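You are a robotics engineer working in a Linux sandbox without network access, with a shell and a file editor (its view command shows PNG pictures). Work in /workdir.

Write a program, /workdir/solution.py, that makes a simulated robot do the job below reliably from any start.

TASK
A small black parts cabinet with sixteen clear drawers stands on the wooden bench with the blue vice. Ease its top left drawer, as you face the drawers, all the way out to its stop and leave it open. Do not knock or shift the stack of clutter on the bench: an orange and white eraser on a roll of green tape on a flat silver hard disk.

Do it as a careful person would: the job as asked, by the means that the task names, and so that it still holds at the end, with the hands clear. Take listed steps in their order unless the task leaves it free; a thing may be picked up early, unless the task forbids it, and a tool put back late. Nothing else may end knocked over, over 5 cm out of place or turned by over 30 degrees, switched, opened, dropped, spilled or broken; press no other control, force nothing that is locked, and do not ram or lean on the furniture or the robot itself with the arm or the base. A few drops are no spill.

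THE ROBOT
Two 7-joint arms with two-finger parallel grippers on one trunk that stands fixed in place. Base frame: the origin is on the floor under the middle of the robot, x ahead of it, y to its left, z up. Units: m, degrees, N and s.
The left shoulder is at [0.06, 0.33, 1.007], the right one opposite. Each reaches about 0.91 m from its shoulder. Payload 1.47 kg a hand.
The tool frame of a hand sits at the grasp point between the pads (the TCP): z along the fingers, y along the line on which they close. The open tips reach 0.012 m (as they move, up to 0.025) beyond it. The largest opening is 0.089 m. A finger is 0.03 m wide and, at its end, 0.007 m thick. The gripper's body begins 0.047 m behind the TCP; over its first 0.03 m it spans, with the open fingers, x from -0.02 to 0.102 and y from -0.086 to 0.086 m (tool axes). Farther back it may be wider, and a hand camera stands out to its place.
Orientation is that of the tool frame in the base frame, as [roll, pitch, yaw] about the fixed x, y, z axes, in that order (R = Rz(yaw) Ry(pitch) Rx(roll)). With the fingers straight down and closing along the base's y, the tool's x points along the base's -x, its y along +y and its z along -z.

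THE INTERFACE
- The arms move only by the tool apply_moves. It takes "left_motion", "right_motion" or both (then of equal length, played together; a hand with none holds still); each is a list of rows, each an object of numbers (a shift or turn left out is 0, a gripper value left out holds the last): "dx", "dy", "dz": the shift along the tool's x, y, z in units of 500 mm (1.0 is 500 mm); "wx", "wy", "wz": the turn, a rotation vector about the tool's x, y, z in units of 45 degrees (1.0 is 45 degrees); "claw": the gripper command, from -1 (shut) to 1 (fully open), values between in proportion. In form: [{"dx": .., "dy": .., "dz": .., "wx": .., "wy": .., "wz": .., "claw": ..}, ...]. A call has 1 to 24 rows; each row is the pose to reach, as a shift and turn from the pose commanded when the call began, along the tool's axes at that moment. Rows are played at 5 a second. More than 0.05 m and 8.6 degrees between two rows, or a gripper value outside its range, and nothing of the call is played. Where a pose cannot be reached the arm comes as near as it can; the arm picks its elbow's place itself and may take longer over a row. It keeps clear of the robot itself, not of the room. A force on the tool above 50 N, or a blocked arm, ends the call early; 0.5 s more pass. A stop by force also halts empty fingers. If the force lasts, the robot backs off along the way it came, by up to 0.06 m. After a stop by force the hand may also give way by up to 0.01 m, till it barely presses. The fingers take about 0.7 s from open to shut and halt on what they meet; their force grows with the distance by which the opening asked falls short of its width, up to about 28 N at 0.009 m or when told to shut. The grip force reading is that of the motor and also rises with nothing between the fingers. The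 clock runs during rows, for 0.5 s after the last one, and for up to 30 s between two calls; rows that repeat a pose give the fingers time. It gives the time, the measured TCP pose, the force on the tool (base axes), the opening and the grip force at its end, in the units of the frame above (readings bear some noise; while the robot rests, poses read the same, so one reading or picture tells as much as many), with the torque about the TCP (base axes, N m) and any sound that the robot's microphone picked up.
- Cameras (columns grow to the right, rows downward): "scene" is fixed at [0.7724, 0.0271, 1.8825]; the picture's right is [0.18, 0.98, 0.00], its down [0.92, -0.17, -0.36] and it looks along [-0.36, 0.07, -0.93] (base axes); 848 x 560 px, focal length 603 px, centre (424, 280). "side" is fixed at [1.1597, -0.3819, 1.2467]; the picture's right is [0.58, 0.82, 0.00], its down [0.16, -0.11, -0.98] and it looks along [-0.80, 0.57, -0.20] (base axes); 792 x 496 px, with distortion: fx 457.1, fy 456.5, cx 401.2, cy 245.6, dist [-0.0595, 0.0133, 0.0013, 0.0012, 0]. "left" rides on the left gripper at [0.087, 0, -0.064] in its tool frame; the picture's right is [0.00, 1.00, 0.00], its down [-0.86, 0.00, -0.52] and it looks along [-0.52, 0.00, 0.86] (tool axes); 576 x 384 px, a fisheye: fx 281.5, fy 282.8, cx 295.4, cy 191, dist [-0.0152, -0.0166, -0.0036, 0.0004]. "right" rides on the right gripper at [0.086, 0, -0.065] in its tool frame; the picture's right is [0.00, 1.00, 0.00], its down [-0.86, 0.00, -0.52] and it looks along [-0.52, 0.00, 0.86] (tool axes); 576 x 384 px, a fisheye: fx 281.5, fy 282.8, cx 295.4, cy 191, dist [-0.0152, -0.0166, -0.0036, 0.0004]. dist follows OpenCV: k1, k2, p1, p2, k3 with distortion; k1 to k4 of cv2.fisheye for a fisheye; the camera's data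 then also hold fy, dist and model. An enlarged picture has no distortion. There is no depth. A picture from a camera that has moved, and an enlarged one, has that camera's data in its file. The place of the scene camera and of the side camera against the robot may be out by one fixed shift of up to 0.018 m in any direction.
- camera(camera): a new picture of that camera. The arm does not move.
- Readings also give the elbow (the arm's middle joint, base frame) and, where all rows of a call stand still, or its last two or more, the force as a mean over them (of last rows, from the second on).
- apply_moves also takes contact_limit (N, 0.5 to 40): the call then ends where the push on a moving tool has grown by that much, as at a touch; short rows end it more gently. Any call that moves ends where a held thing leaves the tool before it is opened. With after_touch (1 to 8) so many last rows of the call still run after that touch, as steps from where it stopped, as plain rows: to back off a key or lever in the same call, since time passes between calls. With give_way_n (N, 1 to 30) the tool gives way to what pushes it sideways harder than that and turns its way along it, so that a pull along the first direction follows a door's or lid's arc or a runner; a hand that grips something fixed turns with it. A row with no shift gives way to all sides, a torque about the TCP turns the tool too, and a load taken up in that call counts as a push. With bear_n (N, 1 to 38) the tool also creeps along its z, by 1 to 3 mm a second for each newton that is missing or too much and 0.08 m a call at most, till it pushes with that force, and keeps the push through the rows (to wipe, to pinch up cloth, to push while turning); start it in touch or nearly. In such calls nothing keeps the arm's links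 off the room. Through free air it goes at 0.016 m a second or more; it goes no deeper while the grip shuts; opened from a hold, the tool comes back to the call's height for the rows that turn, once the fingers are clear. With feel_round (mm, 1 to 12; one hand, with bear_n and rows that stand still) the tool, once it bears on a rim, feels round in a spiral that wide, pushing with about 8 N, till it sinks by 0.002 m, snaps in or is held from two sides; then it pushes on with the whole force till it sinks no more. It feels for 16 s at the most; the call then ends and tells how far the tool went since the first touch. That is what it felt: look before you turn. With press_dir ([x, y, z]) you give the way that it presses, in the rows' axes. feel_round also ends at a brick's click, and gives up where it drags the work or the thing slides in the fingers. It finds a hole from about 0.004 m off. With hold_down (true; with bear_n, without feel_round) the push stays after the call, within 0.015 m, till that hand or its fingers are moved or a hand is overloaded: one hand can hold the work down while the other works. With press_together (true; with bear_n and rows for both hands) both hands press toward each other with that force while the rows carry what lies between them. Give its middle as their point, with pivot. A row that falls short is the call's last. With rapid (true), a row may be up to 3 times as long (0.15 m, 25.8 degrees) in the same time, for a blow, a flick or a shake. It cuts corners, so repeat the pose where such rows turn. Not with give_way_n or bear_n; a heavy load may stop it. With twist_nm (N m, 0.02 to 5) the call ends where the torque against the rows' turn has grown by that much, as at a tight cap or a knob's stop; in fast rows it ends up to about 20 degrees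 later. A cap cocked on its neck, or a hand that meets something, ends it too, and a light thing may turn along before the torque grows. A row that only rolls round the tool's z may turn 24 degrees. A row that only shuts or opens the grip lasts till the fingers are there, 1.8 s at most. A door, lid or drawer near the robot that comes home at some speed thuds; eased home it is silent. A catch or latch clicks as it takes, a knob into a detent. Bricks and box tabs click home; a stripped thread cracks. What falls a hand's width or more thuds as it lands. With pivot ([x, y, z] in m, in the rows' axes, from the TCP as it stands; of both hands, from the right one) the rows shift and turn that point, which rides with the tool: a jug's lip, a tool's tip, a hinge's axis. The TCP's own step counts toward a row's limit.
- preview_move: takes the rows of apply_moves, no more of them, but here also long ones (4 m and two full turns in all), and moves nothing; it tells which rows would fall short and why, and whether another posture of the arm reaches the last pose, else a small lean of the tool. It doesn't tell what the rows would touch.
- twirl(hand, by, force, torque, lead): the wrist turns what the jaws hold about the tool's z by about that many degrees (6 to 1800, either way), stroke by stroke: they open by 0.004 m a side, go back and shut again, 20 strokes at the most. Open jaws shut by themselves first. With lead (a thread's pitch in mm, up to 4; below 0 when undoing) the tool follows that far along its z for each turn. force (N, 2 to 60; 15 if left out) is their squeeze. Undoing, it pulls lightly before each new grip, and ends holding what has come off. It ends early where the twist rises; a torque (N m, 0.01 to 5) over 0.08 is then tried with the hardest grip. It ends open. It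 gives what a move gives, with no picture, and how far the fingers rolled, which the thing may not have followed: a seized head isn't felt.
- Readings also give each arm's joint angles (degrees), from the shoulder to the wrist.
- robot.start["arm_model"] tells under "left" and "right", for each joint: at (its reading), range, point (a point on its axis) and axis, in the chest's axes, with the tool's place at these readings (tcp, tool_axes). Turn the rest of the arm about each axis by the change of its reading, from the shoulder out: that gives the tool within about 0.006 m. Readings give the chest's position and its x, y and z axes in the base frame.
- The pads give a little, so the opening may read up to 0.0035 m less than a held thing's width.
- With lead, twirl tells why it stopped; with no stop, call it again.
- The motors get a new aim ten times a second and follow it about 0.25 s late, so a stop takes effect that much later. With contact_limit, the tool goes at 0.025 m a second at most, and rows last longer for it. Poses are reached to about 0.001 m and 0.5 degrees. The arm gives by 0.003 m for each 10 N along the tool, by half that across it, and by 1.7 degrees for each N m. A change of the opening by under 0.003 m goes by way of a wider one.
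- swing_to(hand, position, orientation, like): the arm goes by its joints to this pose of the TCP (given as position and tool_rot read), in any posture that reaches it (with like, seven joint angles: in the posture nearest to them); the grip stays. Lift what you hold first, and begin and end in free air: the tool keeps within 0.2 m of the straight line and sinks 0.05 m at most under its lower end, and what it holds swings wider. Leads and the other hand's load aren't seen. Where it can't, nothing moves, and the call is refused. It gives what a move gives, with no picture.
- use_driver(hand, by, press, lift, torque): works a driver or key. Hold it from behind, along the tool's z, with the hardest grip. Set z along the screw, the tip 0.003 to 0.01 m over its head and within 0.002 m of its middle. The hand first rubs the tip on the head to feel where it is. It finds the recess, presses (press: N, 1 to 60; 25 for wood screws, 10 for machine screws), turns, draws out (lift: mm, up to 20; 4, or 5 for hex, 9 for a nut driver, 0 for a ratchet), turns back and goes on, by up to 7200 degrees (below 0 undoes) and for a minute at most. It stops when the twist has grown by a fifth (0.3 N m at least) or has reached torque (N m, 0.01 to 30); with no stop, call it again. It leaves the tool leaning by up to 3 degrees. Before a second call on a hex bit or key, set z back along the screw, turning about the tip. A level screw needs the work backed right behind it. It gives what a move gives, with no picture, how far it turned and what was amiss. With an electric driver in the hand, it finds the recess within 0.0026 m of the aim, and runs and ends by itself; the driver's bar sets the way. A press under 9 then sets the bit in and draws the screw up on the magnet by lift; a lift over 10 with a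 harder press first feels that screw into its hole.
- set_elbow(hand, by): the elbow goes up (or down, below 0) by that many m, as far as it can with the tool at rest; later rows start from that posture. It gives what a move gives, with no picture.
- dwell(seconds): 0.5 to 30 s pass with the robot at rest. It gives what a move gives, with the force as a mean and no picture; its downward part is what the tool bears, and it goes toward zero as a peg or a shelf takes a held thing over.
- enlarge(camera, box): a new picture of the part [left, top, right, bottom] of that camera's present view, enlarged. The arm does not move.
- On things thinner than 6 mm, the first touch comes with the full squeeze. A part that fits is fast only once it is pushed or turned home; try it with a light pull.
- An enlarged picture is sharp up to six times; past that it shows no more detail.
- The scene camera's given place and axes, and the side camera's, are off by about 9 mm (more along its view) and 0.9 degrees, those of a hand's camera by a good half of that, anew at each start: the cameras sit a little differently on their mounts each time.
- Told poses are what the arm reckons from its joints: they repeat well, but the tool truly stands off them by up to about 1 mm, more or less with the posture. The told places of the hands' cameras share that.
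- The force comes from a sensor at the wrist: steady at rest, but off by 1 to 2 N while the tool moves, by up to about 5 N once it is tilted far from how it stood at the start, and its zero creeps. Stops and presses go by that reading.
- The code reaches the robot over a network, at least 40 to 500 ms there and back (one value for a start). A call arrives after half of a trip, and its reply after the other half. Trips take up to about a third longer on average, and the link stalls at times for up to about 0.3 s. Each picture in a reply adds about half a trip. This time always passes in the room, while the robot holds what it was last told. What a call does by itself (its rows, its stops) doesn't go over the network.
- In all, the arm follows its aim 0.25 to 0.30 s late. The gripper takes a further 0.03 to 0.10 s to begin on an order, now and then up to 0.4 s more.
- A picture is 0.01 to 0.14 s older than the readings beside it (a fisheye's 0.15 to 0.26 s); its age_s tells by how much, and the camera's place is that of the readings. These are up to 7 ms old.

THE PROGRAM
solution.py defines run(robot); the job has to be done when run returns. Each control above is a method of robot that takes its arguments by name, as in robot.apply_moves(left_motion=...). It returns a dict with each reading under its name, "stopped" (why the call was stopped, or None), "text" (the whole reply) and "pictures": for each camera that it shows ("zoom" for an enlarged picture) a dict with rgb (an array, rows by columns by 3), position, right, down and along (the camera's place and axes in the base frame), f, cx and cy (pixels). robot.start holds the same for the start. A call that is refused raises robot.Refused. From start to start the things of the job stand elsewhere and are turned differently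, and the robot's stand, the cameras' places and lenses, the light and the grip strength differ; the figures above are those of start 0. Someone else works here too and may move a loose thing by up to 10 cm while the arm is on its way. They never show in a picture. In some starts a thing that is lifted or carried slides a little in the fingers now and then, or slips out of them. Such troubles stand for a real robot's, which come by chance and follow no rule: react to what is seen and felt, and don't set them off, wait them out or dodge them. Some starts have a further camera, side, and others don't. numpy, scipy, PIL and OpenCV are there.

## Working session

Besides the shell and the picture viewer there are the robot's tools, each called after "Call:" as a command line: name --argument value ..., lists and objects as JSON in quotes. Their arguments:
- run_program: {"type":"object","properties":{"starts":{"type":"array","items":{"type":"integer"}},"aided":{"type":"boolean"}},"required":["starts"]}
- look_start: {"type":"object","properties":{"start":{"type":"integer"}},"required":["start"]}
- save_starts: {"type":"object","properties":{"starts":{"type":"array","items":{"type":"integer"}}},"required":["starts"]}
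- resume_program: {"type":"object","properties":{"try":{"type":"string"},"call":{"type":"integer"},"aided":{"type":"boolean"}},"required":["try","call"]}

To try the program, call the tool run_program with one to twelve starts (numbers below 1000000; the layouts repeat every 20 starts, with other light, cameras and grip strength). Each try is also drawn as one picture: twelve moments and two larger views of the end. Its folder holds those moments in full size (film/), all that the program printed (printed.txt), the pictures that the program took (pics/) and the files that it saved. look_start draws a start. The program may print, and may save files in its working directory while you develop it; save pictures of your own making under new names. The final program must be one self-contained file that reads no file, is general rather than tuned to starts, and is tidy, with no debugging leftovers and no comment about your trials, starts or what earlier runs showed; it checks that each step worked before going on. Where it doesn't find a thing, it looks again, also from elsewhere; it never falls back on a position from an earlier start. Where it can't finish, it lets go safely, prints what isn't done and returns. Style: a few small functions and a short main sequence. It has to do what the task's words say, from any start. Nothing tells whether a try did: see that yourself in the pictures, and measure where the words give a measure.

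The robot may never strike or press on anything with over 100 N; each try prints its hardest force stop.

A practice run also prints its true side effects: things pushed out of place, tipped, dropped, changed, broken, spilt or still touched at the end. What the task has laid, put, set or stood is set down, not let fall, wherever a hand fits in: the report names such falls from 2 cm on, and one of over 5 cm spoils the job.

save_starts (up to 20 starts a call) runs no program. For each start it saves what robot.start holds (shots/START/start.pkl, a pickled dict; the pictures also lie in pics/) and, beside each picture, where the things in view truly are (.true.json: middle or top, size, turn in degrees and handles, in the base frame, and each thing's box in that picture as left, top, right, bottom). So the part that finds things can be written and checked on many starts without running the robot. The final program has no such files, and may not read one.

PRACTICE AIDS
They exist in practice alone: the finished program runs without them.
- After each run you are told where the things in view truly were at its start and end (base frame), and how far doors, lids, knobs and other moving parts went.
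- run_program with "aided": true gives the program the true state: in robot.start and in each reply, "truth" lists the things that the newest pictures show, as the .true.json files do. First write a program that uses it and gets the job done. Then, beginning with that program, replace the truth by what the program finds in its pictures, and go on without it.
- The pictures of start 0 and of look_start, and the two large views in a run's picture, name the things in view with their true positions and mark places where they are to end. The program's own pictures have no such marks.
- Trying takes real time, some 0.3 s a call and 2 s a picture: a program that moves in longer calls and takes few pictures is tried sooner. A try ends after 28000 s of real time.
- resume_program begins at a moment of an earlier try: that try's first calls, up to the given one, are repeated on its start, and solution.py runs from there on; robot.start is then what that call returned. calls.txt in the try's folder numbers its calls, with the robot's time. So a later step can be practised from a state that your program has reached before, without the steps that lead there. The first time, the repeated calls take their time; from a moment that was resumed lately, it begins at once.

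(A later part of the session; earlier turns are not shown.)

View /workdir/runs/011_start10/film.png

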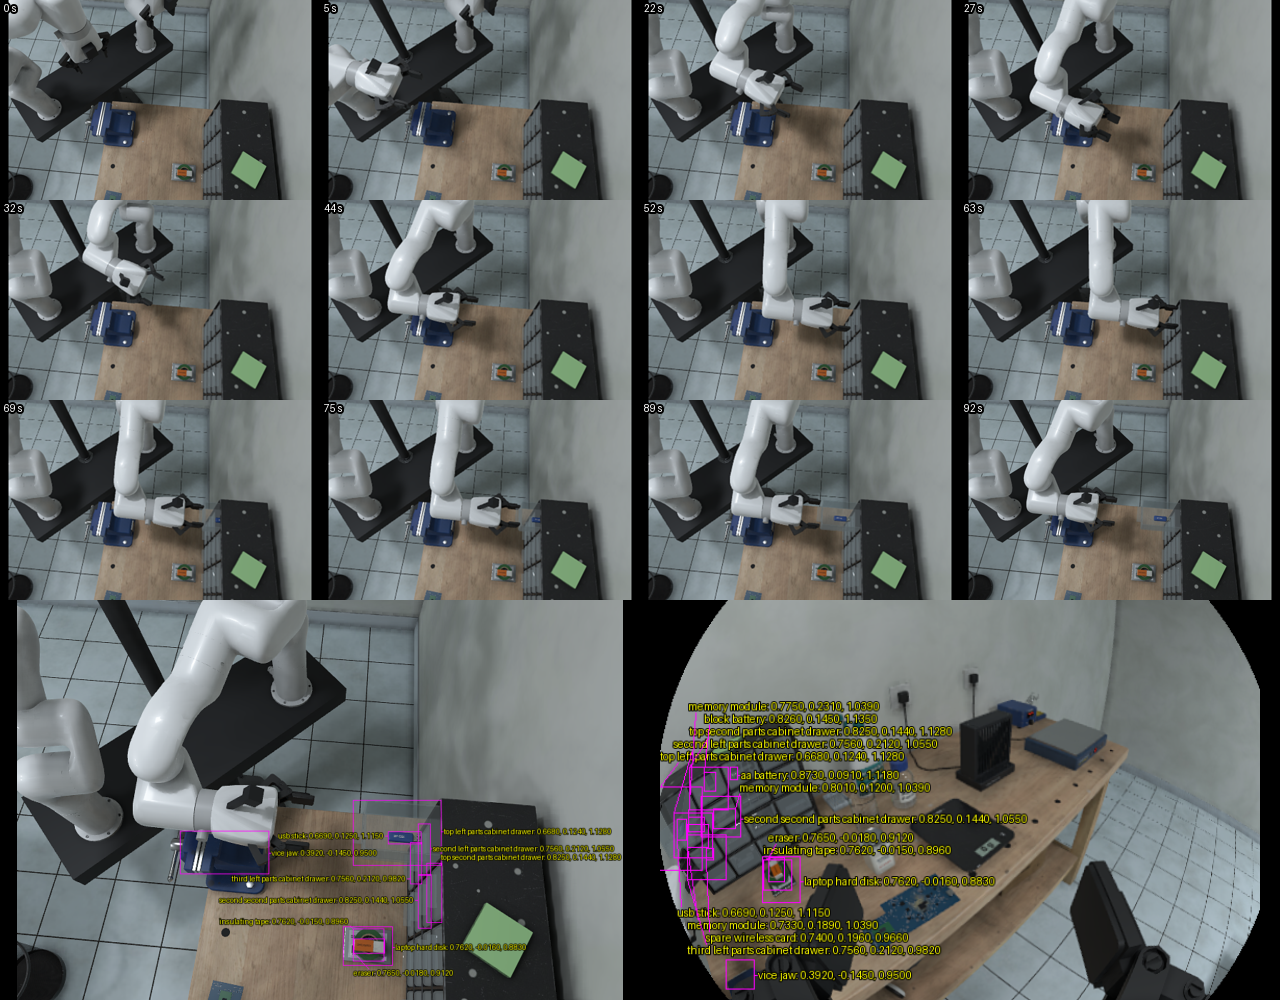

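Call:
run_program --starts '[15,16,17,18,19,1020,2041,3062,4083,5104,6125,7146]'

```text
start 15: the program ran to its end; ended at 88 s after 44 calls; force stops 0; side effects: none; picture: runs/012_start15/film.png
truly, at the start (base frame, m): top left parts cabinet drawer middle [0.756, 0.212, 1.128], slid to 0.0 (shut 0.0, open 0.125); laptop hard disk middle [0.581, -0.001, 0.883], turned 45.0 degrees; insulating tape middle [0.58, 0.0, 0.896], turned 45.0 degrees; eraser middle [0.583, -0.004, 0.912], turned 45.0 degrees; vice jaw middle [0.392, -0.145, 0.95], slid to -0.0 (shut 0.0, open 0.08); vice screw bar middle [0.339, -0.198, 0.926], turned to -0.0 degrees (shut 0.0, open 200.0)
truly, at the end (base frame, m): top left parts cabinet drawer middle [0.668, 0.124, 1.128], slid to 0.1248 (shut 0.0, open 0.125); laptop hard disk middle [0.581, -0.001, 0.883], turned 45.0 degrees; insulating tape middle [0.58, 0.0, 0.896], turned 45.0 degrees; eraser middle [0.583, -0.004, 0.912], turned 45.0 degrees; usb stick middle [0.669, 0.125, 1.115], turned 45.0 degrees; vice jaw middle [0.392, -0.145, 0.95], slid to -0.0 (shut 0.0, open 0.08); memory module middle [0.733, 0.189, 1.039], turned 133.0 degrees; memory module middle [0.801, 0.12, 1.039], turned 134.0 degrees; second left parts cabinet drawer middle [0.756, 0.212, 1.055], slid to 0.0 (shut 0.0, open 0.125); top second parts cabinet drawer middle [0.825, 0.144, 1.128], slid to 0.0 (shut 0.0, open 0.125); block battery middle [0.826, 0.145, 1.135], turned 49.0 degrees; spare wireless card middle [0.74, 0.196, 0.966], turned 135.0 degrees; second second parts cabinet drawer middle [0.825, 0.144, 1.055], slid to 0.0 (shut 0.0, open 0.125); third left parts cabinet drawer middle [0.756, 0.212,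 0.982], slid to 0.0 (shut 0.0, open 0.125); memory module middle [0.775, 0.231, 1.039], turned 132.0 degrees; aa battery middle [0.873, 0.091, 1.118], turned 45.0 degrees
truly, parts that move: top left parts cabinet drawer slides from 0 (shut) to 125 (open) mm: 0 at the start, 0 to 124.8 on the way, 124.8 at the end; vice jaw slides from 0 (shut) to 80 (open) mm: -0 at the start, -0 to -0 on the way, -0 at the end; vice screw bar turns from 0 (shut) to 200 (open) degrees: -0 at the start, -0 to -0 on the way, -0 at the end; top second parts cabinet drawer slides from 0 (shut) to 125 (open) mm: 0 at the start, 0 to 0 on the way, 0 at the end; second left parts cabinet drawer slides from 0 (shut) to 125 (open) mm: 0 at the start, 0 to 0 on the way, 0 at the end; second second parts cabinet drawer slides from 0 (shut) to 125 (open) mm: 0 at the start, 0 to 0 on the way, 0 at the end; top third parts cabinet drawer slides from 0 (shut) to 125 (open) mm: 0 at the start, 0 to 0 on the way, 0 at the end; third left parts cabinet drawer slides from 0 (shut) to 125 (open) mm: 0 at the start, 0 to 0 on the way, 0 at the end
The top left drawer stands open at its stop, 0.124 m out.

start 16: the program ran to its end; ended at 81 s after 44 calls; force stops 0; side effects: none; picture: runs/012_start16/film.png
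truly, at the start (base frame, m): top left parts cabinet drawer middle [0.756, 0.212, 1.128], slid to 0.0 (shut 0.0, open 0.125); laptop hard disk middle [0.561, -0.217, 0.883], turned 45.0 degrees; insulating tape middle [0.56, -0.217, 0.896], turned 45.0 degrees; eraser middle [0.563, -0.22, 0.912], turned 45.0 degrees; vice jaw middle [0.392, -0.145, 0.95], slid to -0.0 (shut 0.0, open 0.08); vice screw bar middle [0.339, -0.198, 0.926], turned to -0.0 degrees (shut 0.0, open 200.0)
truly, at the end (base frame, m): top left parts cabinet drawer middle [0.668, 0.124, 1.128], slid to 0.1248 (shut 0.0, open 0.125); laptop hard disk middle [0.561, -0.217, 0.883], turned 45.0 degrees; insulating tape middle [0.56, -0.217, 0.896], turned 45.0 degrees; eraser middle [0.563, -0.22, 0.912], turned 45.0 degrees; usb stick middle [0.669, 0.125, 1.115], turned 45.0 degrees; vice jaw middle [0.392, -0.145, 0.95], slid to -0.0 (shut 0.0, open 0.08); memory module middle [0.733, 0.189, 1.039], turned 133.0 degrees; memory module middle [0.801, 0.12, 1.039], turned 134.0 degrees; second left parts cabinet drawer middle [0.756, 0.212, 1.055], slid to 0.0 (shut 0.0, open 0.125); top second parts cabinet drawer middle [0.825, 0.144, 1.128], slid to 0.0 (shut 0.0, open 0.125); block battery middle [0.826, 0.145, 1.135], turned 49.0 degrees; spare wireless card middle [0.74, 0.196, 0.966], turned 135.0 degrees; second second parts cabinet drawer middle [0.825, 0.144, 1.055], slid to 0.0 (shut 0.0, open 0.125); third left parts cabinet drawer middle [0.756, 0.212, 0.982], slid to 0.0 (shut 0.0, open 0.125); memory module middle [0.775, 0.231, 1.039], turned 132.0 degrees; aa battery middle [0.873, 0.091, 1.118], turned 45.0 degrees
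truly, parts that move: top left parts cabinet drawer slides from 0 (shut) to 125 (open) mm: 0 at the start, 0 to 124.8 on the way, 124.8 at the end; vice jaw slides from 0 (shut) to 80 (open) mm: -0 at the start, -0 to -0 on the way, -0 at the end; vice screw bar turns from 0 (shut) to 200 (open) degrees: -0 at the start, -0 to -0 on the way, -0 at the end; top second parts cabinet drawer slides from 0 (shut) to 125 (open) mm: 0 at the start, 0 to 0 on the way, 0 at the end; second left parts cabinet drawer slides from 0 (shut) to 125 (open) mm: 0 at the start, 0 to 0 on the way, 0 at the end; second second parts cabinet drawer slides from 0 (shut) to 125 (open) mm: 0 at the start, 0 to 0 on the way, 0 at the end; top third parts cabinet drawer slides from 0 (shut) to 125 (open) mm: 0 at the start, 0 to 0 on the way, 0 at the end; third left parts cabinet drawer slides from 0 (shut) to 125 (open) mm: 0 at the start, 0 to 0 on the way, 0 at the end
The top left drawer stands open at its stop, 0.124 m out.

start 17: the program ran to its end; ended at 91 s after 44 calls; force stops 0; side effects: none; picture: runs/012_start17/film.png
truly, at the start (base frame, m): top left parts cabinet drawer middle [0.756, 0.212, 1.128], slid to 0.0 (shut 0.0, open 0.125); laptop hard disk middle [0.561, 0.018, 0.883], turned 45.0 degrees; insulating tape middle [0.561, 0.019, 0.896], turned 45.0 degrees; eraser middle [0.564, 0.016, 0.912], turned 45.0 degrees; vice jaw middle [0.392, -0.145, 0.95], slid to -0.0 (shut 0.0, open 0.08); vice screw bar middle [0.339, -0.198, 0.926], turned to -0.0 degrees (shut 0.0, open 200.0)
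truly, at the end (base frame, m): top left parts cabinet drawer middle [0.668, 0.124, 1.128], slid to 0.1248 (shut 0.0, open 0.125); laptop hard disk middle [0.561, 0.018, 0.883], turned 45.0 degrees; insulating tape middle [0.561, 0.019, 0.896], turned 45.0 degrees; eraser middle [0.564, 0.016, 0.912], turned 45.0 degrees; usb stick middle [0.669, 0.125, 1.115], turned 45.0 degrees; vice jaw middle [0.392, -0.145, 0.95], slid to -0.0 (shut 0.0, open 0.08); memory module middle [0.733, 0.189, 1.039], turned 133.0 degrees; memory module middle [0.801, 0.12, 1.039], turned 135.0 degrees; second left parts cabinet drawer middle [0.756, 0.212, 1.055], slid to 0.0 (shut 0.0, open 0.125); top second parts cabinet drawer middle [0.825, 0.144, 1.128], slid to 0.0 (shut 0.0, open 0.125); block battery middle [0.826, 0.145, 1.135], turned 49.0 degrees; second second parts cabinet drawer middle [0.825, 0.144, 1.055], slid to 0.0 (shut 0.0, open 0.125); spare wireless card middle [0.74, 0.196, 0.966], turned 135.0 degrees; third left parts cabinet drawer middle [0.756, 0.212, 0.982], slid to 0.0 (shut 0.0, open 0.125); memory module middle [0.775, 0.231, 1.039], turned 132.0 degrees; aa battery middle [0.873, 0.091, 1.118], turned 45.0 degrees
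truly, parts that move: top left parts cabinet drawer slides from 0 (shut) to 125 (open) mm: 0 at the start, 0 to 124.8 on the way, 124.8 at the end; vice jaw slides from 0 (shut) to 80 (open) mm: -0 at the start, -0 to -0 on the way, -0 at the end; vice screw bar turns from 0 (shut) to 200 (open) degrees: -0 at the start, -0 to -0 on the way, -0 at the end; top second parts cabinet drawer slides from 0 (shut) to 125 (open) mm: 0 at the start, 0 to 0 on the way, 0 at the end; second left parts cabinet drawer slides from 0 (shut) to 125 (open) mm: 0 at the start, 0 to 0 on the way, 0 at the end; second second parts cabinet drawer slides from 0 (shut) to 125 (open) mm: 0 at the start, 0 to 0 on the way, 0 at the end; top third parts cabinet drawer slides from 0 (shut) to 125 (open) mm: 0 at the start, 0 to 0 on the way, 0 at the end; third left parts cabinet drawer slides from 0 (shut) to 125 (open) mm: 0 at the start, 0 to 0 on the way, 0 at the end
The top left drawer stands open at its stop, 0.124 m out.

start 18: the program ran to its end; ended at 84 s after 39 calls; force stops 0; side effects: none; picture: runs/012_start18/film.png
truly, at the start (base frame, m): top left parts cabinet drawer middle [0.756, 0.212, 1.128], slid to 0.0 (shut 0.0, open 0.125); laptop hard disk middle [0.728, -0.05, 0.883], turned 45.0 degrees; insulating tape middle [0.728, -0.049, 0.896], turned 45.0 degrees; eraser middle [0.731, -0.052, 0.912], turned 45.0 degrees; vice jaw middle [0.392, -0.145, 0.95], slid to -0.0 (shut 0.0, open 0.08); vice screw bar middle [0.339, -0.198, 0.926], turned to -0.0 degrees (shut 0.0, open 200.0); usb stick middle [0.757, 0.213, 1.115], turned 45.0 degrees; memory module middle [0.733, 0.189, 1.039], turned 133.0 degrees
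truly, at the end (base frame, m): top left parts cabinet drawer middle [0.668, 0.124, 1.128], slid to 0.1248 (shut 0.0, open 0.125); laptop hard disk middle [0.728, -0.05, 0.883], turned 45.0 degrees; insulating tape middle [0.728, -0.049, 0.896], turned 45.0 degrees; eraser middle [0.731, -0.052, 0.912], turned 45.0 degrees; usb stick middle [0.669, 0.125, 1.115], turned 45.0 degrees; vice jaw middle [0.392, -0.145, 0.95], slid to -0.0 (shut 0.0, open 0.08); memory module middle [0.733, 0.189, 1.039], turned 133.0 degrees; memory module middle [0.801, 0.12, 1.039], turned 134.0 degrees; second left parts cabinet drawer middle [0.756, 0.212, 1.055], slid to 0.0 (shut 0.0, open 0.125); top second parts cabinet drawer middle [0.825, 0.144, 1.128], slid to 0.0 (shut 0.0, open 0.125); block battery middle [0.826, 0.145, 1.135], turned 49.0 degrees; spare wireless card middle [0.74, 0.196, 0.966], turned 135.0 degrees; second second parts cabinet drawer middle [0.825, 0.144, 1.055], slid to 0.0 (shut 0.0, open 0.125); third left parts cabinet drawer middle [0.756, 0.212, 0.982], slid to 0.0 (shut 0.0, open 0.125); memory module middle [0.775, 0.231, 1.039], turned 132.0 degrees; aa battery middle [0.873, 0.091, 1.118], turned 45.0 degrees
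truly, parts that move: top left parts cabinet drawer slides from 0 (shut) to 125 (open) mm: 0 at the start, 0 to 124.8 on the way, 124.8 at the end; vice jaw slides from 0 (shut) to 80 (open) mm: -0 at the start, -0 to -0 on the way, -0 at the end; vice screw bar turns from 0 (shut) to 200 (open) degrees: -0 at the start, -0 to -0 on the way, -0 at the end; top second parts cabinet drawer slides from 0 (shut) to 125 (open) mm: 0 at the start, 0 to 0 on the way, 0 at the end; second left parts cabinet drawer slides from 0 (shut) to 125 (open) mm: 0 at the start, 0 to 0 on the way, 0 at the end; second second parts cabinet drawer slides from 0 (shut) to 125 (open) mm: 0 at the start, 0 to 0 on the way, 0 at the end; top third parts cabinet drawer slides from 0 (shut) to 125 (open) mm: 0 at the start, 0 to 0 on the way, 0 at the end; third left parts cabinet drawer slides from 0 (shut) to 125 (open) mm: 0 at the start, 0 to 0 on the way, 0 at the end
The top left drawer stands open at its stop, 0.124 m out.

start 19: the program ran to its end; ended at 78 s after 40 calls; force stops 0; side effects: none; picture: runs/012_start19/film.png
truly, at the start (base frame, m): top left parts cabinet drawer middle [0.756, 0.212, 1.128], slid to 0.0 (shut 0.0, open 0.125); laptop hard disk middle [0.586, -0.006, 0.883], turned 45.0 degrees; insulating tape middle [0.586, -0.006, 0.896], turned 45.0 degrees; eraser middle [0.589, -0.009, 0.912], turned 45.0 degrees; vice jaw middle [0.392, -0.145, 0.95], slid to -0.0 (shut 0.0, open 0.08); vice screw bar middle [0.339, -0.198, 0.926], turned to -0.0 degrees (shut 0.0, open 200.0)
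truly, at the end (base frame, m): top left parts cabinet drawer middle [0.668, 0.124, 1.128], slid to 0.1248 (shut 0.0, open 0.125); laptop hard disk middle [0.586, -0.006, 0.883], turned 45.0 degrees; insulating tape middle [0.586, -0.006, 0.896], turned 45.0 degrees; eraser middle [0.589, -0.009, 0.912], turned 45.0 degrees; usb stick middle [0.669, 0.125, 1.115], turned 45.0 degrees; vice jaw middle [0.392, -0.145, 0.95], slid to -0.0 (shut 0.0, open 0.08); memory module middle [0.733, 0.189, 1.039], turned 133.0 degrees; memory module middle [0.801, 0.12, 1.039], turned 134.0 degrees; second left parts cabinet drawer middle [0.756, 0.212, 1.055], slid to 0.0 (shut 0.0, open 0.125); top second parts cabinet drawer middle [0.825, 0.144, 1.128], slid to 0.0 (shut 0.0, open 0.125); block battery middle [0.826, 0.145, 1.135], turned 49.0 degrees; spare wireless card middle [0.74, 0.196, 0.966], turned 135.0 degrees; second second parts cabinet drawer middle [0.825, 0.144, 1.055], slid to 0.0 (shut 0.0, open 0.125); third left parts cabinet drawer middle [0.756, 0.212, 0.982], slid to 0.0 (shut 0.0, open 0.125); memory module middle [0.775, 0.231, 1.039], turned 132.0 degrees; aa battery middle [0.873, 0.091, 1.118], turned 45.0 degrees
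truly, parts that move: top left parts cabinet drawer slides from 0 (shut) to 125 (open) mm: 0 at the start, 0 to 124.8 on the way, 124.8 at the end; vice jaw slides from 0 (shut) to 80 (open) mm: -0 at the start, -0 to -0 on the way, -0 at the end; vice screw bar turns from 0 (shut) to 200 (open) degrees: -0 at the start, -0 to -0 on the way, -0 at the end; top second parts cabinet drawer slides from 0 (shut) to 125 (open) mm: 0 at the start, 0 to 0 on the way, 0 at the end; second left parts cabinet drawer slides from 0 (shut) to 125 (open) mm: 0 at the start, 0 to 0 on the way, 0 at the end; second second parts cabinet drawer slides from 0 (shut) to 125 (open) mm: 0 at the start, 0 to 0 on the way, 0 at the end; top third parts cabinet drawer slides from 0 (shut) to 125 (open) mm: 0 at the start, 0 to 0 on the way, 0 at the end; third left parts cabinet drawer slides from 0 (shut) to 125 (open) mm: 0 at the start, 0 to 0 on the way, 0 at the end
The top left drawer stands open at its stop, 0.124 m out.

start 1020: the program ran to its end; ended at 79 s after 42 calls; force stops 0; side effects: none; picture: runs/012_start1020/film.png
truly, at the start (base frame, m): top left parts cabinet drawer middle [0.756, 0.212, 1.128], slid to 0.0 (shut 0.0, open 0.125); laptop hard disk middle [0.747, -0.031, 0.883], turned 45.0 degrees; insulating tape middle [0.747, -0.03, 0.896], turned 45.0 degrees; eraser middle [0.75, -0.033, 0.912], turned 45.0 degrees; vice jaw middle [0.392, -0.145, 0.95], slid to -0.0 (shut 0.0, open 0.08); vice screw bar middle [0.339, -0.198, 0.926], turned to -0.0 degrees (shut 0.0, open 200.0)
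truly, at the end (base frame, m): top left parts cabinet drawer middle [0.668, 0.124, 1.128], slid to 0.1248 (shut 0.0, open 0.125); laptop hard disk middle [0.747, -0.031, 0.883], turned 45.0 degrees; insulating tape middle [0.747, -0.03, 0.896], turned 45.0 degrees; eraser middle [0.75, -0.033, 0.912], turned 45.0 degrees; usb stick middle [0.669, 0.125, 1.115], turned 45.0 degrees; vice jaw middle [0.392, -0.145, 0.95], slid to -0.0 (shut 0.0, open 0.08); memory module middle [0.733, 0.189, 1.039], turned 133.0 degrees; memory module middle [0.801, 0.12, 1.039], turned 134.0 degrees; second left parts cabinet drawer middle [0.756, 0.212, 1.055], slid to 0.0 (shut 0.0, open 0.125); top second parts cabinet drawer middle [0.825, 0.144, 1.128], slid to 0.0 (shut 0.0, open 0.125); block battery middle [0.826, 0.145, 1.135], turned 49.0 degrees; second second parts cabinet drawer middle [0.825, 0.144, 1.055], slid to 0.0 (shut 0.0, open 0.125); spare wireless card middle [0.74, 0.196, 0.966], turned 135.0 degrees; third left parts cabinet drawer middle [0.756, 0.212, 0.982], slid to 0.0 (shut 0.0, open 0.125); aa battery middle [0.873, 0.091, 1.118], turned 45.0 degrees; memory module middle [0.775, 0.231, 1.039], turned 132.0 degrees
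truly, parts that move: top left parts cabinet drawer slides from 0 (shut) to 125 (open) mm: 0 at the start, 0 to 124.8 on the way, 124.8 at the end; vice jaw slides from 0 (shut) to 80 (open) mm: -0 at the start, -0 to -0 on the way, -0 at the end; vice screw bar turns from 0 (shut) to 200 (open) degrees: -0 at the start, -0 to -0 on the way, -0 at the end; top second parts cabinet drawer slides from 0 (shut) to 125 (open) mm: 0 at the start, 0 to 0 on the way, 0 at the end; second left parts cabinet drawer slides from 0 (shut) to 125 (open) mm: 0 at the start, 0 to 0 on the way, 0 at the end; second second parts cabinet drawer slides from 0 (shut) to 125 (open) mm: 0 at the start, 0 to 0 on the way, 0 at the end; top third parts cabinet drawer slides from 0 (shut) to 125 (open) mm: 0 at the start, 0 to 0 on the way, 0 at the end; third left parts cabinet drawer slides from 0 (shut) to 125 (open) mm: 0 at the start, 0 to 0 on the way, 0 at the end
The top left drawer stands open at its stop, 0.124 m out.

start 2041: the program ran to its end; ended at 79 s after 40 calls; force stops 0; side effects: none; picture: runs/012_start2041/film.png
truly, at the start (base frame, m): top left parts cabinet drawer middle [0.756, 0.212, 1.128], slid to 0.0 (shut 0.0, open 0.125); laptop hard disk middle [0.564, 0.016, 0.883], turned 45.0 degrees; insulating tape middle [0.563, 0.017, 0.896], turned 45.0 degrees; eraser middle [0.566, 0.013, 0.912], turned 45.0 degrees; vice jaw middle [0.392, -0.145, 0.95], slid to -0.0 (shut 0.0, open 0.08); vice screw bar middle [0.339, -0.198, 0.926], turned to -0.0 degrees (shut 0.0, open 200.0)
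truly, at the end (base frame, m): top left parts cabinet drawer middle [0.668, 0.124, 1.128], slid to 0.1248 (shut 0.0, open 0.125); laptop hard disk middle [0.564, 0.016, 0.883], turned 45.0 degrees; insulating tape middle [0.563, 0.017, 0.896], turned 45.0 degrees; eraser middle [0.566, 0.013, 0.912], turned 45.0 degrees; usb stick middle [0.669, 0.125, 1.115], turned 45.0 degrees; memory module middle [0.733, 0.189, 1.039], turned 133.0 degrees; vice jaw middle [0.392, -0.145, 0.95], slid to -0.0 (shut 0.0, open 0.08); memory module middle [0.801, 0.12, 1.039], turned 134.0 degrees; second left parts cabinet drawer middle [0.756, 0.212, 1.055], slid to 0.0 (shut 0.0, open 0.125); top second parts cabinet drawer middle [0.825, 0.144, 1.128], slid to 0.0 (shut 0.0, open 0.125); block battery middle [0.826, 0.145, 1.135], turned 49.0 degrees; second second parts cabinet drawer middle [0.825, 0.144, 1.055], slid to 0.0 (shut 0.0, open 0.125); spare wireless card middle [0.74, 0.196, 0.966], turned 135.0 degrees; third left parts cabinet drawer middle [0.756, 0.212, 0.982], slid to 0.0 (shut 0.0, open 0.125); memory module middle [0.775, 0.231, 1.039], turned 132.0 degrees; aa battery middle [0.873, 0.091, 1.118], turned 45.0 degrees
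truly, parts that move: top left parts cabinet drawer slides from 0 (shut) to 125 (open) mm: 0 at the start, 0 to 124.8 on the way, 124.8 at the end; vice jaw slides from 0 (shut) to 80 (open) mm: -0 at the start, -0 to -0 on the way, -0 at the end; vice screw bar turns from 0 (shut) to 200 (open) degrees: -0 at the start, -0 to -0 on the way, -0 at the end; top second parts cabinet drawer slides from 0 (shut) to 125 (open) mm: 0 at the start, 0 to 0 on the way, 0 at the end; second left parts cabinet drawer slides from 0 (shut) to 125 (open) mm: 0 at the start, 0 to 0 on the way, 0 at the end; second second parts cabinet drawer slides from 0 (shut) to 125 (open) mm: 0 at the start, 0 to 0 on the way, 0 at the end; top third parts cabinet drawer slides from 0 (shut) to 125 (open) mm: 0 at the start, 0 to 0 on the way, 0 at the end; third left parts cabinet drawer slides from 0 (shut) to 125 (open) mm: 0 at the start, 0 to 0 on the way, 0 at the end
The top left drawer stands open at its stop, 0.124 m out.

start 3062: the program ran to its end; ended at 85 s after 45 calls; force stops 0; side effects: none; picture: runs/012_start3062/film.png
truly, at the start (base frame, m): top left parts cabinet drawer middle [0.756, 0.212, 1.128], slid to 0.0 (shut 0.0, open 0.125); laptop hard disk middle [0.576, -0.202, 0.883], turned 45.0 degrees; insulating tape middle [0.576, -0.201, 0.896], turned 45.0 degrees; eraser middle [0.579, -0.204, 0.912], turned 45.0 degrees; vice jaw middle [0.392, -0.145, 0.95], slid to -0.0 (shut 0.0, open 0.08); vice screw bar middle [0.339, -0.198, 0.926], turned to -0.0 degrees (shut 0.0, open 200.0); memory module middle [0.733, 0.189, 1.039], turned 133.0 degrees
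truly, at the end (base frame, m): top left parts cabinet drawer middle [0.668, 0.124, 1.128], slid to 0.1248 (shut 0.0, open 0.125); laptop hard disk middle [0.576, -0.202, 0.883], turned 45.0 degrees; insulating tape middle [0.576, -0.201, 0.896], turned 45.0 degrees; eraser middle [0.579, -0.204, 0.912], turned 45.0 degrees; usb stick middle [0.669, 0.125, 1.115], turned 45.0 degrees; memory module middle [0.733, 0.189, 1.039], turned 133.0 degrees; vice jaw middle [0.392, -0.145, 0.95], slid to -0.0 (shut 0.0, open 0.08); memory module middle [0.801, 0.12, 1.039], turned 134.0 degrees; second left parts cabinet drawer middle [0.756, 0.212, 1.055], slid to 0.0 (shut 0.0, open 0.125); top second parts cabinet drawer middle [0.825, 0.144, 1.128], slid to 0.0 (shut 0.0, open 0.125); block battery middle [0.826, 0.145, 1.135], turned 49.0 degrees; second second parts cabinet drawer middle [0.825, 0.144, 1.055], slid to 0.0 (shut 0.0, open 0.125); spare wireless card middle [0.74, 0.196, 0.966], turned 135.0 degrees; third left parts cabinet drawer middle [0.756, 0.212, 0.982], slid to 0.0 (shut 0.0, open 0.125); memory module middle [0.775, 0.231, 1.039], turned 132.0 degrees; aa battery middle [0.873, 0.091, 1.118], turned 45.0 degrees
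truly, parts that move: top left parts cabinet drawer slides from 0 (shut) to 125 (open) mm: 0 at the start, 0 to 124.8 on the way, 124.8 at the end; vice jaw slides from 0 (shut) to 80 (open) mm: -0 at the start, -0 to -0 on the way, -0 at the end; vice screw bar turns from 0 (shut) to 200 (open) degrees: -0 at the start, -0 to -0 on the way, -0 at the end; top second parts cabinet drawer slides from 0 (shut) to 125 (open) mm: 0 at the start, 0 to 0 on the way, 0 at the end; second left parts cabinet drawer slides from 0 (shut) to 125 (open) mm: 0 at the start, 0 to 0 on the way, 0 at the end; second second parts cabinet drawer slides from 0 (shut) to 125 (open) mm: 0 at the start, 0 to 0 on the way, 0 at the end; top third parts cabinet drawer slides from 0 (shut) to 125 (open) mm: 0 at the start, 0 to 0 on the way, 0 at the end; third left parts cabinet drawer slides from 0 (shut) to 125 (open) mm: 0 at the start, 0 to 0 on the way, 0 at the end
The top left drawer stands open at its stop, 0.125 m out.

start 4083: the program ran to its end; ended at 83 s after 40 calls; force stops 0; side effects: none; picture: runs/012_start4083/film.png
truly, at the start (base frame, m): top left parts cabinet drawer middle [0.756, 0.212, 1.128], slid to 0.0 (shut 0.0, open 0.125); laptop hard disk middle [0.626, -0.046, 0.883], turned 45.0 degrees; insulating tape middle [0.625, -0.046, 0.896], turned 45.0 degrees; eraser middle [0.628, -0.049, 0.912], turned 45.0 degrees; vice jaw middle [0.392, -0.145, 0.95], slid to -0.0 (shut 0.0, open 0.08); vice screw bar middle [0.339, -0.198, 0.926], turned to -0.0 degrees (shut 0.0, open 200.0)
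truly, at the end (base frame, m): top left parts cabinet drawer middle [0.668, 0.124, 1.128], slid to 0.1248 (shut 0.0, open 0.125); laptop hard disk middle [0.626, -0.046, 0.883], turned 45.0 degrees; insulating tape middle [0.625, -0.046, 0.896], turned 45.0 degrees; eraser middle [0.628, -0.049, 0.912], turned 45.0 degrees; usb stick middle [0.669, 0.125, 1.115], turned 45.0 degrees; vice jaw middle [0.392, -0.145, 0.95], slid to -0.0 (shut 0.0, open 0.08); memory module middle [0.733, 0.189, 1.039], turned 133.0 degrees; memory module middle [0.801, 0.12, 1.039], turned 134.0 degrees; second left parts cabinet drawer middle [0.756, 0.212, 1.055], slid to 0.0 (shut 0.0, open 0.125); top second parts cabinet drawer middle [0.825, 0.144, 1.128], slid to 0.0 (shut 0.0, open 0.125); block battery middle [0.826, 0.145, 1.135], turned 49.0 degrees; spare wireless card middle [0.74, 0.196, 0.966], turned 135.0 degrees; second second parts cabinet drawer middle [0.825, 0.144, 1.055], slid to 0.0 (shut 0.0, open 0.125); third left parts cabinet drawer middle [0.756, 0.212, 0.982], slid to 0.0 (shut 0.0, open 0.125); memory module middle [0.775, 0.231, 1.039], turned 132.0 degrees; aa battery middle [0.873, 0.091, 1.118], turned 45.0 degrees
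truly, parts that move: top left parts cabinet drawer slides from 0 (shut) to 125 (open) mm: 0 at the start, 0 to 124.8 on the way, 124.8 at the end; vice jaw slides from 0 (shut) to 80 (open) mm: -0 at the start, -0 to -0 on the way, -0 at the end; vice screw bar turns from 0 (shut) to 200 (open) degrees: -0 at the start, -0 to -0 on the way, -0 at the end; top second parts cabinet drawer slides from 0 (shut) to 125 (open) mm: 0 at the start, 0 to 0 on the way, 0 at the end; second left parts cabinet drawer slides from 0 (shut) to 125 (open) mm: 0 at the start, 0 to 0 on the way, 0 at the end; second second parts cabinet drawer slides from 0 (shut) to 125 (open) mm: 0 at the start, 0 to 0 on the way, 0 at the end; top third parts cabinet drawer slides from 0 (shut) to 125 (open) mm: 0 at the start, 0 to 0 on the way, 0 at the end; third left parts cabinet drawer slides from 0 (shut) to 125 (open) mm: 0 at the start, 0 to 0 on the way, 0 at the end
The top left drawer stands open at its stop, 0.124 m out.

start 5104: the program ran to its end; ended at 80 s after 42 calls; force stops 0; side effects: none; picture: runs/012_start5104/film.png
truly, at the start (base frame, m): top left parts cabinet drawer middle [0.756, 0.212, 1.128], slid to 0.0 (shut 0.0, open 0.125); laptop hard disk middle [0.728, -0.149, 0.883], turned 45.0 degrees; insulating tape middle [0.728, -0.148, 0.896], turned 45.0 degrees; eraser middle [0.731, -0.151, 0.912], turned 45.0 degrees; vice jaw middle [0.392, -0.145, 0.95], slid to -0.0 (shut 0.0, open 0.08); vice screw bar middle [0.339, -0.198, 0.926], turned to -0.0 degrees (shut 0.0, open 200.0)
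truly, at the end (base frame, m): top left parts cabinet drawer middle [0.668, 0.124, 1.128], slid to 0.1248 (shut 0.0, open 0.125); laptop hard disk middle [0.728, -0.149, 0.883], turned 45.0 degrees; insulating tape middle [0.728, -0.148, 0.896], turned 45.0 degrees; eraser middle [0.731, -0.151, 0.912], turned 45.0 degrees; usb stick middle [0.669, 0.125, 1.115], turned 45.0 degrees; vice jaw middle [0.392, -0.145, 0.95], slid to -0.0 (shut 0.0, open 0.08); memory module middle [0.733, 0.189, 1.039], turned 133.0 degrees; memory module middle [0.801, 0.12, 1.039], turned 134.0 degrees; second left parts cabinet drawer middle [0.756, 0.212, 1.055], slid to 0.0 (shut 0.0, open 0.125); top second parts cabinet drawer middle [0.825, 0.144, 1.128], slid to 0.0 (shut 0.0, open 0.125); block battery middle [0.826, 0.145, 1.135], turned 49.0 degrees; second second parts cabinet drawer middle [0.825, 0.144, 1.055], slid to 0.0 (shut 0.0, open 0.125); spare wireless card middle [0.74, 0.196, 0.966], turned 135.0 degrees; third left parts cabinet drawer middle [0.756, 0.212, 0.982], slid to 0.0 (shut 0.0, open 0.125); aa battery middle [0.873, 0.091, 1.118], turned 45.0 degrees; memory module middle [0.775, 0.231, 1.039], turned 132.0 degrees
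truly, parts that move: top left parts cabinet drawer slides from 0 (shut) to 125 (open) mm: 0 at the start, 0 to 124.8 on the way, 124.8 at the end; vice jaw slides from 0 (shut) to 80 (open) mm: -0 at the start, -0 to -0 on the way, -0 at the end; vice screw bar turns from 0 (shut) to 200 (open) degrees: -0 at the start, -0 to -0 on the way, -0 at the end; top second parts cabinet drawer slides from 0 (shut) to 125 (open) mm: 0 at the start, 0 to 0 on the way, 0 at the end; second left parts cabinet drawer slides from 0 (shut) to 125 (open) mm: 0 at the start, 0 to 0 on the way, 0 at the end; second second parts cabinet drawer slides from 0 (shut) to 125 (open) mm: 0 at the start, 0 to 0 on the way, 0 at the end; top third parts cabinet drawer slides from 0 (shut) to 125 (open) mm: 0 at the start, 0 to 0 on the way, 0 at the end; third left parts cabinet drawer slides from 0 (shut) to 125 (open) mm: 0 at the start, 0 to 0 on the way, 0 at the end
The top left drawer stands open at its stop, 0.125 m out.

start 6125: the program ran to its end; ended at 94 s after 47 calls; force stops 0; side effects: none; picture: runs/012_start6125/film.png
truly, at the start (base frame, m): top left parts cabinet drawer middle [0.756, 0.212, 1.128], slid to 0.0 (shut 0.0, open 0.125); laptop hard disk middle [0.554, -0.224, 0.883], turned 45.0 degrees; insulating tape middle [0.554, -0.223, 0.896], turned 45.0 degrees; eraser middle [0.557, -0.226, 0.912], turned 45.0 degrees; vice jaw middle [0.392, -0.145, 0.95], slid to -0.0 (shut 0.0, open 0.08); vice screw bar middle [0.339, -0.198, 0.926], turned to -0.0 degrees (shut 0.0, open 200.0); memory module middle [0.733, 0.189, 1.039], turned 133.0 degrees
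truly, at the end (base frame, m): top left parts cabinet drawer middle [0.668, 0.124, 1.128], slid to 0.1248 (shut 0.0, open 0.125); laptop hard disk middle [0.554, -0.224, 0.883], turned 45.0 degrees; insulating tape middle [0.554, -0.223, 0.896], turned 45.0 degrees; eraser middle [0.557, -0.226, 0.912], turned 45.0 degrees; usb stick middle [0.669, 0.125, 1.115], turned 45.0 degrees; vice jaw middle [0.392, -0.145, 0.95], slid to -0.0 (shut 0.0, open 0.08); memory module middle [0.733, 0.189, 1.039], turned 133.0 degrees; memory module middle [0.801, 0.12, 1.039], turned 134.0 degrees; second left parts cabinet drawer middle [0.756, 0.212, 1.055], slid to 0.0 (shut 0.0, open 0.125); top second parts cabinet drawer middle [0.825, 0.144, 1.128], slid to 0.0 (shut 0.0, open 0.125); block battery middle [0.826, 0.145, 1.135], turned 49.0 degrees; spare wireless card middle [0.74, 0.196, 0.966], turned 135.0 degrees; second second parts cabinet drawer middle [0.825, 0.144, 1.055], slid to 0.0 (shut 0.0, open 0.125); third left parts cabinet drawer middle [0.756, 0.212, 0.982], slid to 0.0 (shut 0.0, open 0.125); memory module middle [0.775, 0.231, 1.039], turned 132.0 degrees; aa battery middle [0.873, 0.091, 1.118], turned 45.0 degrees
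truly, parts that move: top left parts cabinet drawer slides from 0 (shut) to 125 (open) mm: 0 at the start, 0 to 124.8 on the way, 124.8 at the end; vice jaw slides from 0 (shut) to 80 (open) mm: -0 at the start, -0 to -0 on the way, -0 at the end; vice screw bar turns from 0 (shut) to 200 (open) degrees: -0 at the start, -0 to -0 on the way, -0 at the end; top second parts cabinet drawer slides from 0 (shut) to 125 (open) mm: 0 at the start, 0 to 0 on the way, 0 at the end; second left parts cabinet drawer slides from 0 (shut) to 125 (open) mm: 0 at the start, 0 to 0 on the way, 0 at the end; second second parts cabinet drawer slides from 0 (shut) to 125 (open) mm: 0 at the start, 0 to 0 on the way, 0 at the end; top third parts cabinet drawer slides from 0 (shut) to 125 (open) mm: 0 at the start, 0 to 0 on the way, 0 at the end; third left parts cabinet drawer slides from 0 (shut) to 125 (open) mm: 0 at the start, 0 to 0 on the way, 0 at the end
The top left drawer stands open at its stop, 0.124 m out.

start 7146: the program ran to its end; ended at 80 s after 42 calls; force stops 0; side effects: none; picture: runs/012_start7146/film.png
truly, at the start (base frame, m): top left parts cabinet drawer middle [0.756, 0.212, 1.128], slid to 0.0 (shut 0.0, open 0.125); laptop hard disk middle [0.658, -0.12, 0.883], turned 45.0 degrees; insulating tape middle [0.657, -0.12, 0.896], turned 45.0 degrees; eraser middle [0.66, -0.123, 0.912], turned 45.0 degrees; vice jaw middle [0.392, -0.145, 0.95], slid to -0.0 (shut 0.0, open 0.08); vice screw bar middle [0.339, -0.198, 0.926], turned to -0.0 degrees (shut 0.0, open 200.0)
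truly, at the end (base frame, m): top left parts cabinet drawer middle [0.668, 0.124, 1.128], slid to 0.1248 (shut 0.0, open 0.125); laptop hard disk middle [0.658, -0.12, 0.883], turned 45.0 degrees; insulating tape middle [0.657, -0.12, 0.896], turned 45.0 degrees; eraser middle [0.66, -0.123, 0.912], turned 45.0 degrees; usb stick middle [0.669, 0.125, 1.115], turned 45.0 degrees; vice jaw middle [0.392, -0.145, 0.95], slid to -0.0 (shut 0.0, open 0.08); memory module middle [0.733, 0.189, 1.039], turned 133.0 degrees; memory module middle [0.801, 0.12, 1.039], turned 134.0 degrees; second left parts cabinet drawer middle [0.756, 0.212, 1.055], slid to 0.0 (shut 0.0, open 0.125); top second parts cabinet drawer middle [0.825, 0.144, 1.128], slid to 0.0 (shut 0.0, open 0.125); block battery middle [0.826, 0.145, 1.135], turned 49.0 degrees; second second parts cabinet drawer middle [0.825, 0.144, 1.055], slid to 0.0 (shut 0.0, open 0.125); spare wireless card middle [0.74, 0.196, 0.966], turned 135.0 degrees; third left parts cabinet drawer middle [0.756, 0.212, 0.982], slid to 0.0 (shut 0.0, open 0.125); aa battery middle [0.873, 0.091, 1.118], turned 45.0 degrees; memory module middle [0.775, 0.231, 1.039], turned 132.0 degrees
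truly, parts that move: top left parts cabinet drawer slides from 0 (shut) to 125 (open) mm: 0 at the start, 0 to 124.8 on the way, 124.8 at the end; vice jaw slides from 0 (shut) to 80 (open) mm: -0 at the start, -0 to -0 on the way, -0 at the end; vice screw bar turns from 0 (shut) to 200 (open) degrees: -0 at the start, -0 to -0 on the way, -0 at the end; top second parts cabinet drawer slides from 0 (shut) to 125 (open) mm: 0 at the start, 0 to 0 on the way, 0 at the end; second left parts cabinet drawer slides from 0 (shut) to 125 (open) mm: 0 at the start, 0 to 0 on the way, 0 at the end; second second parts cabinet drawer slides from 0 (shut) to 125 (open) mm: 0 at the start, 0 to 0 on the way, 0 at the end; top third parts cabinet drawer slides from 0 (shut) to 125 (open) mm: 0 at the start, 0 to 0 on the way, 0 at the end; third left parts cabinet drawer slides from 0 (shut) to 125 (open) mm: 0 at the start, 0 to 0 on the way, 0 at the end
The top left drawer stands open at its stop, 0.125 m out.
```

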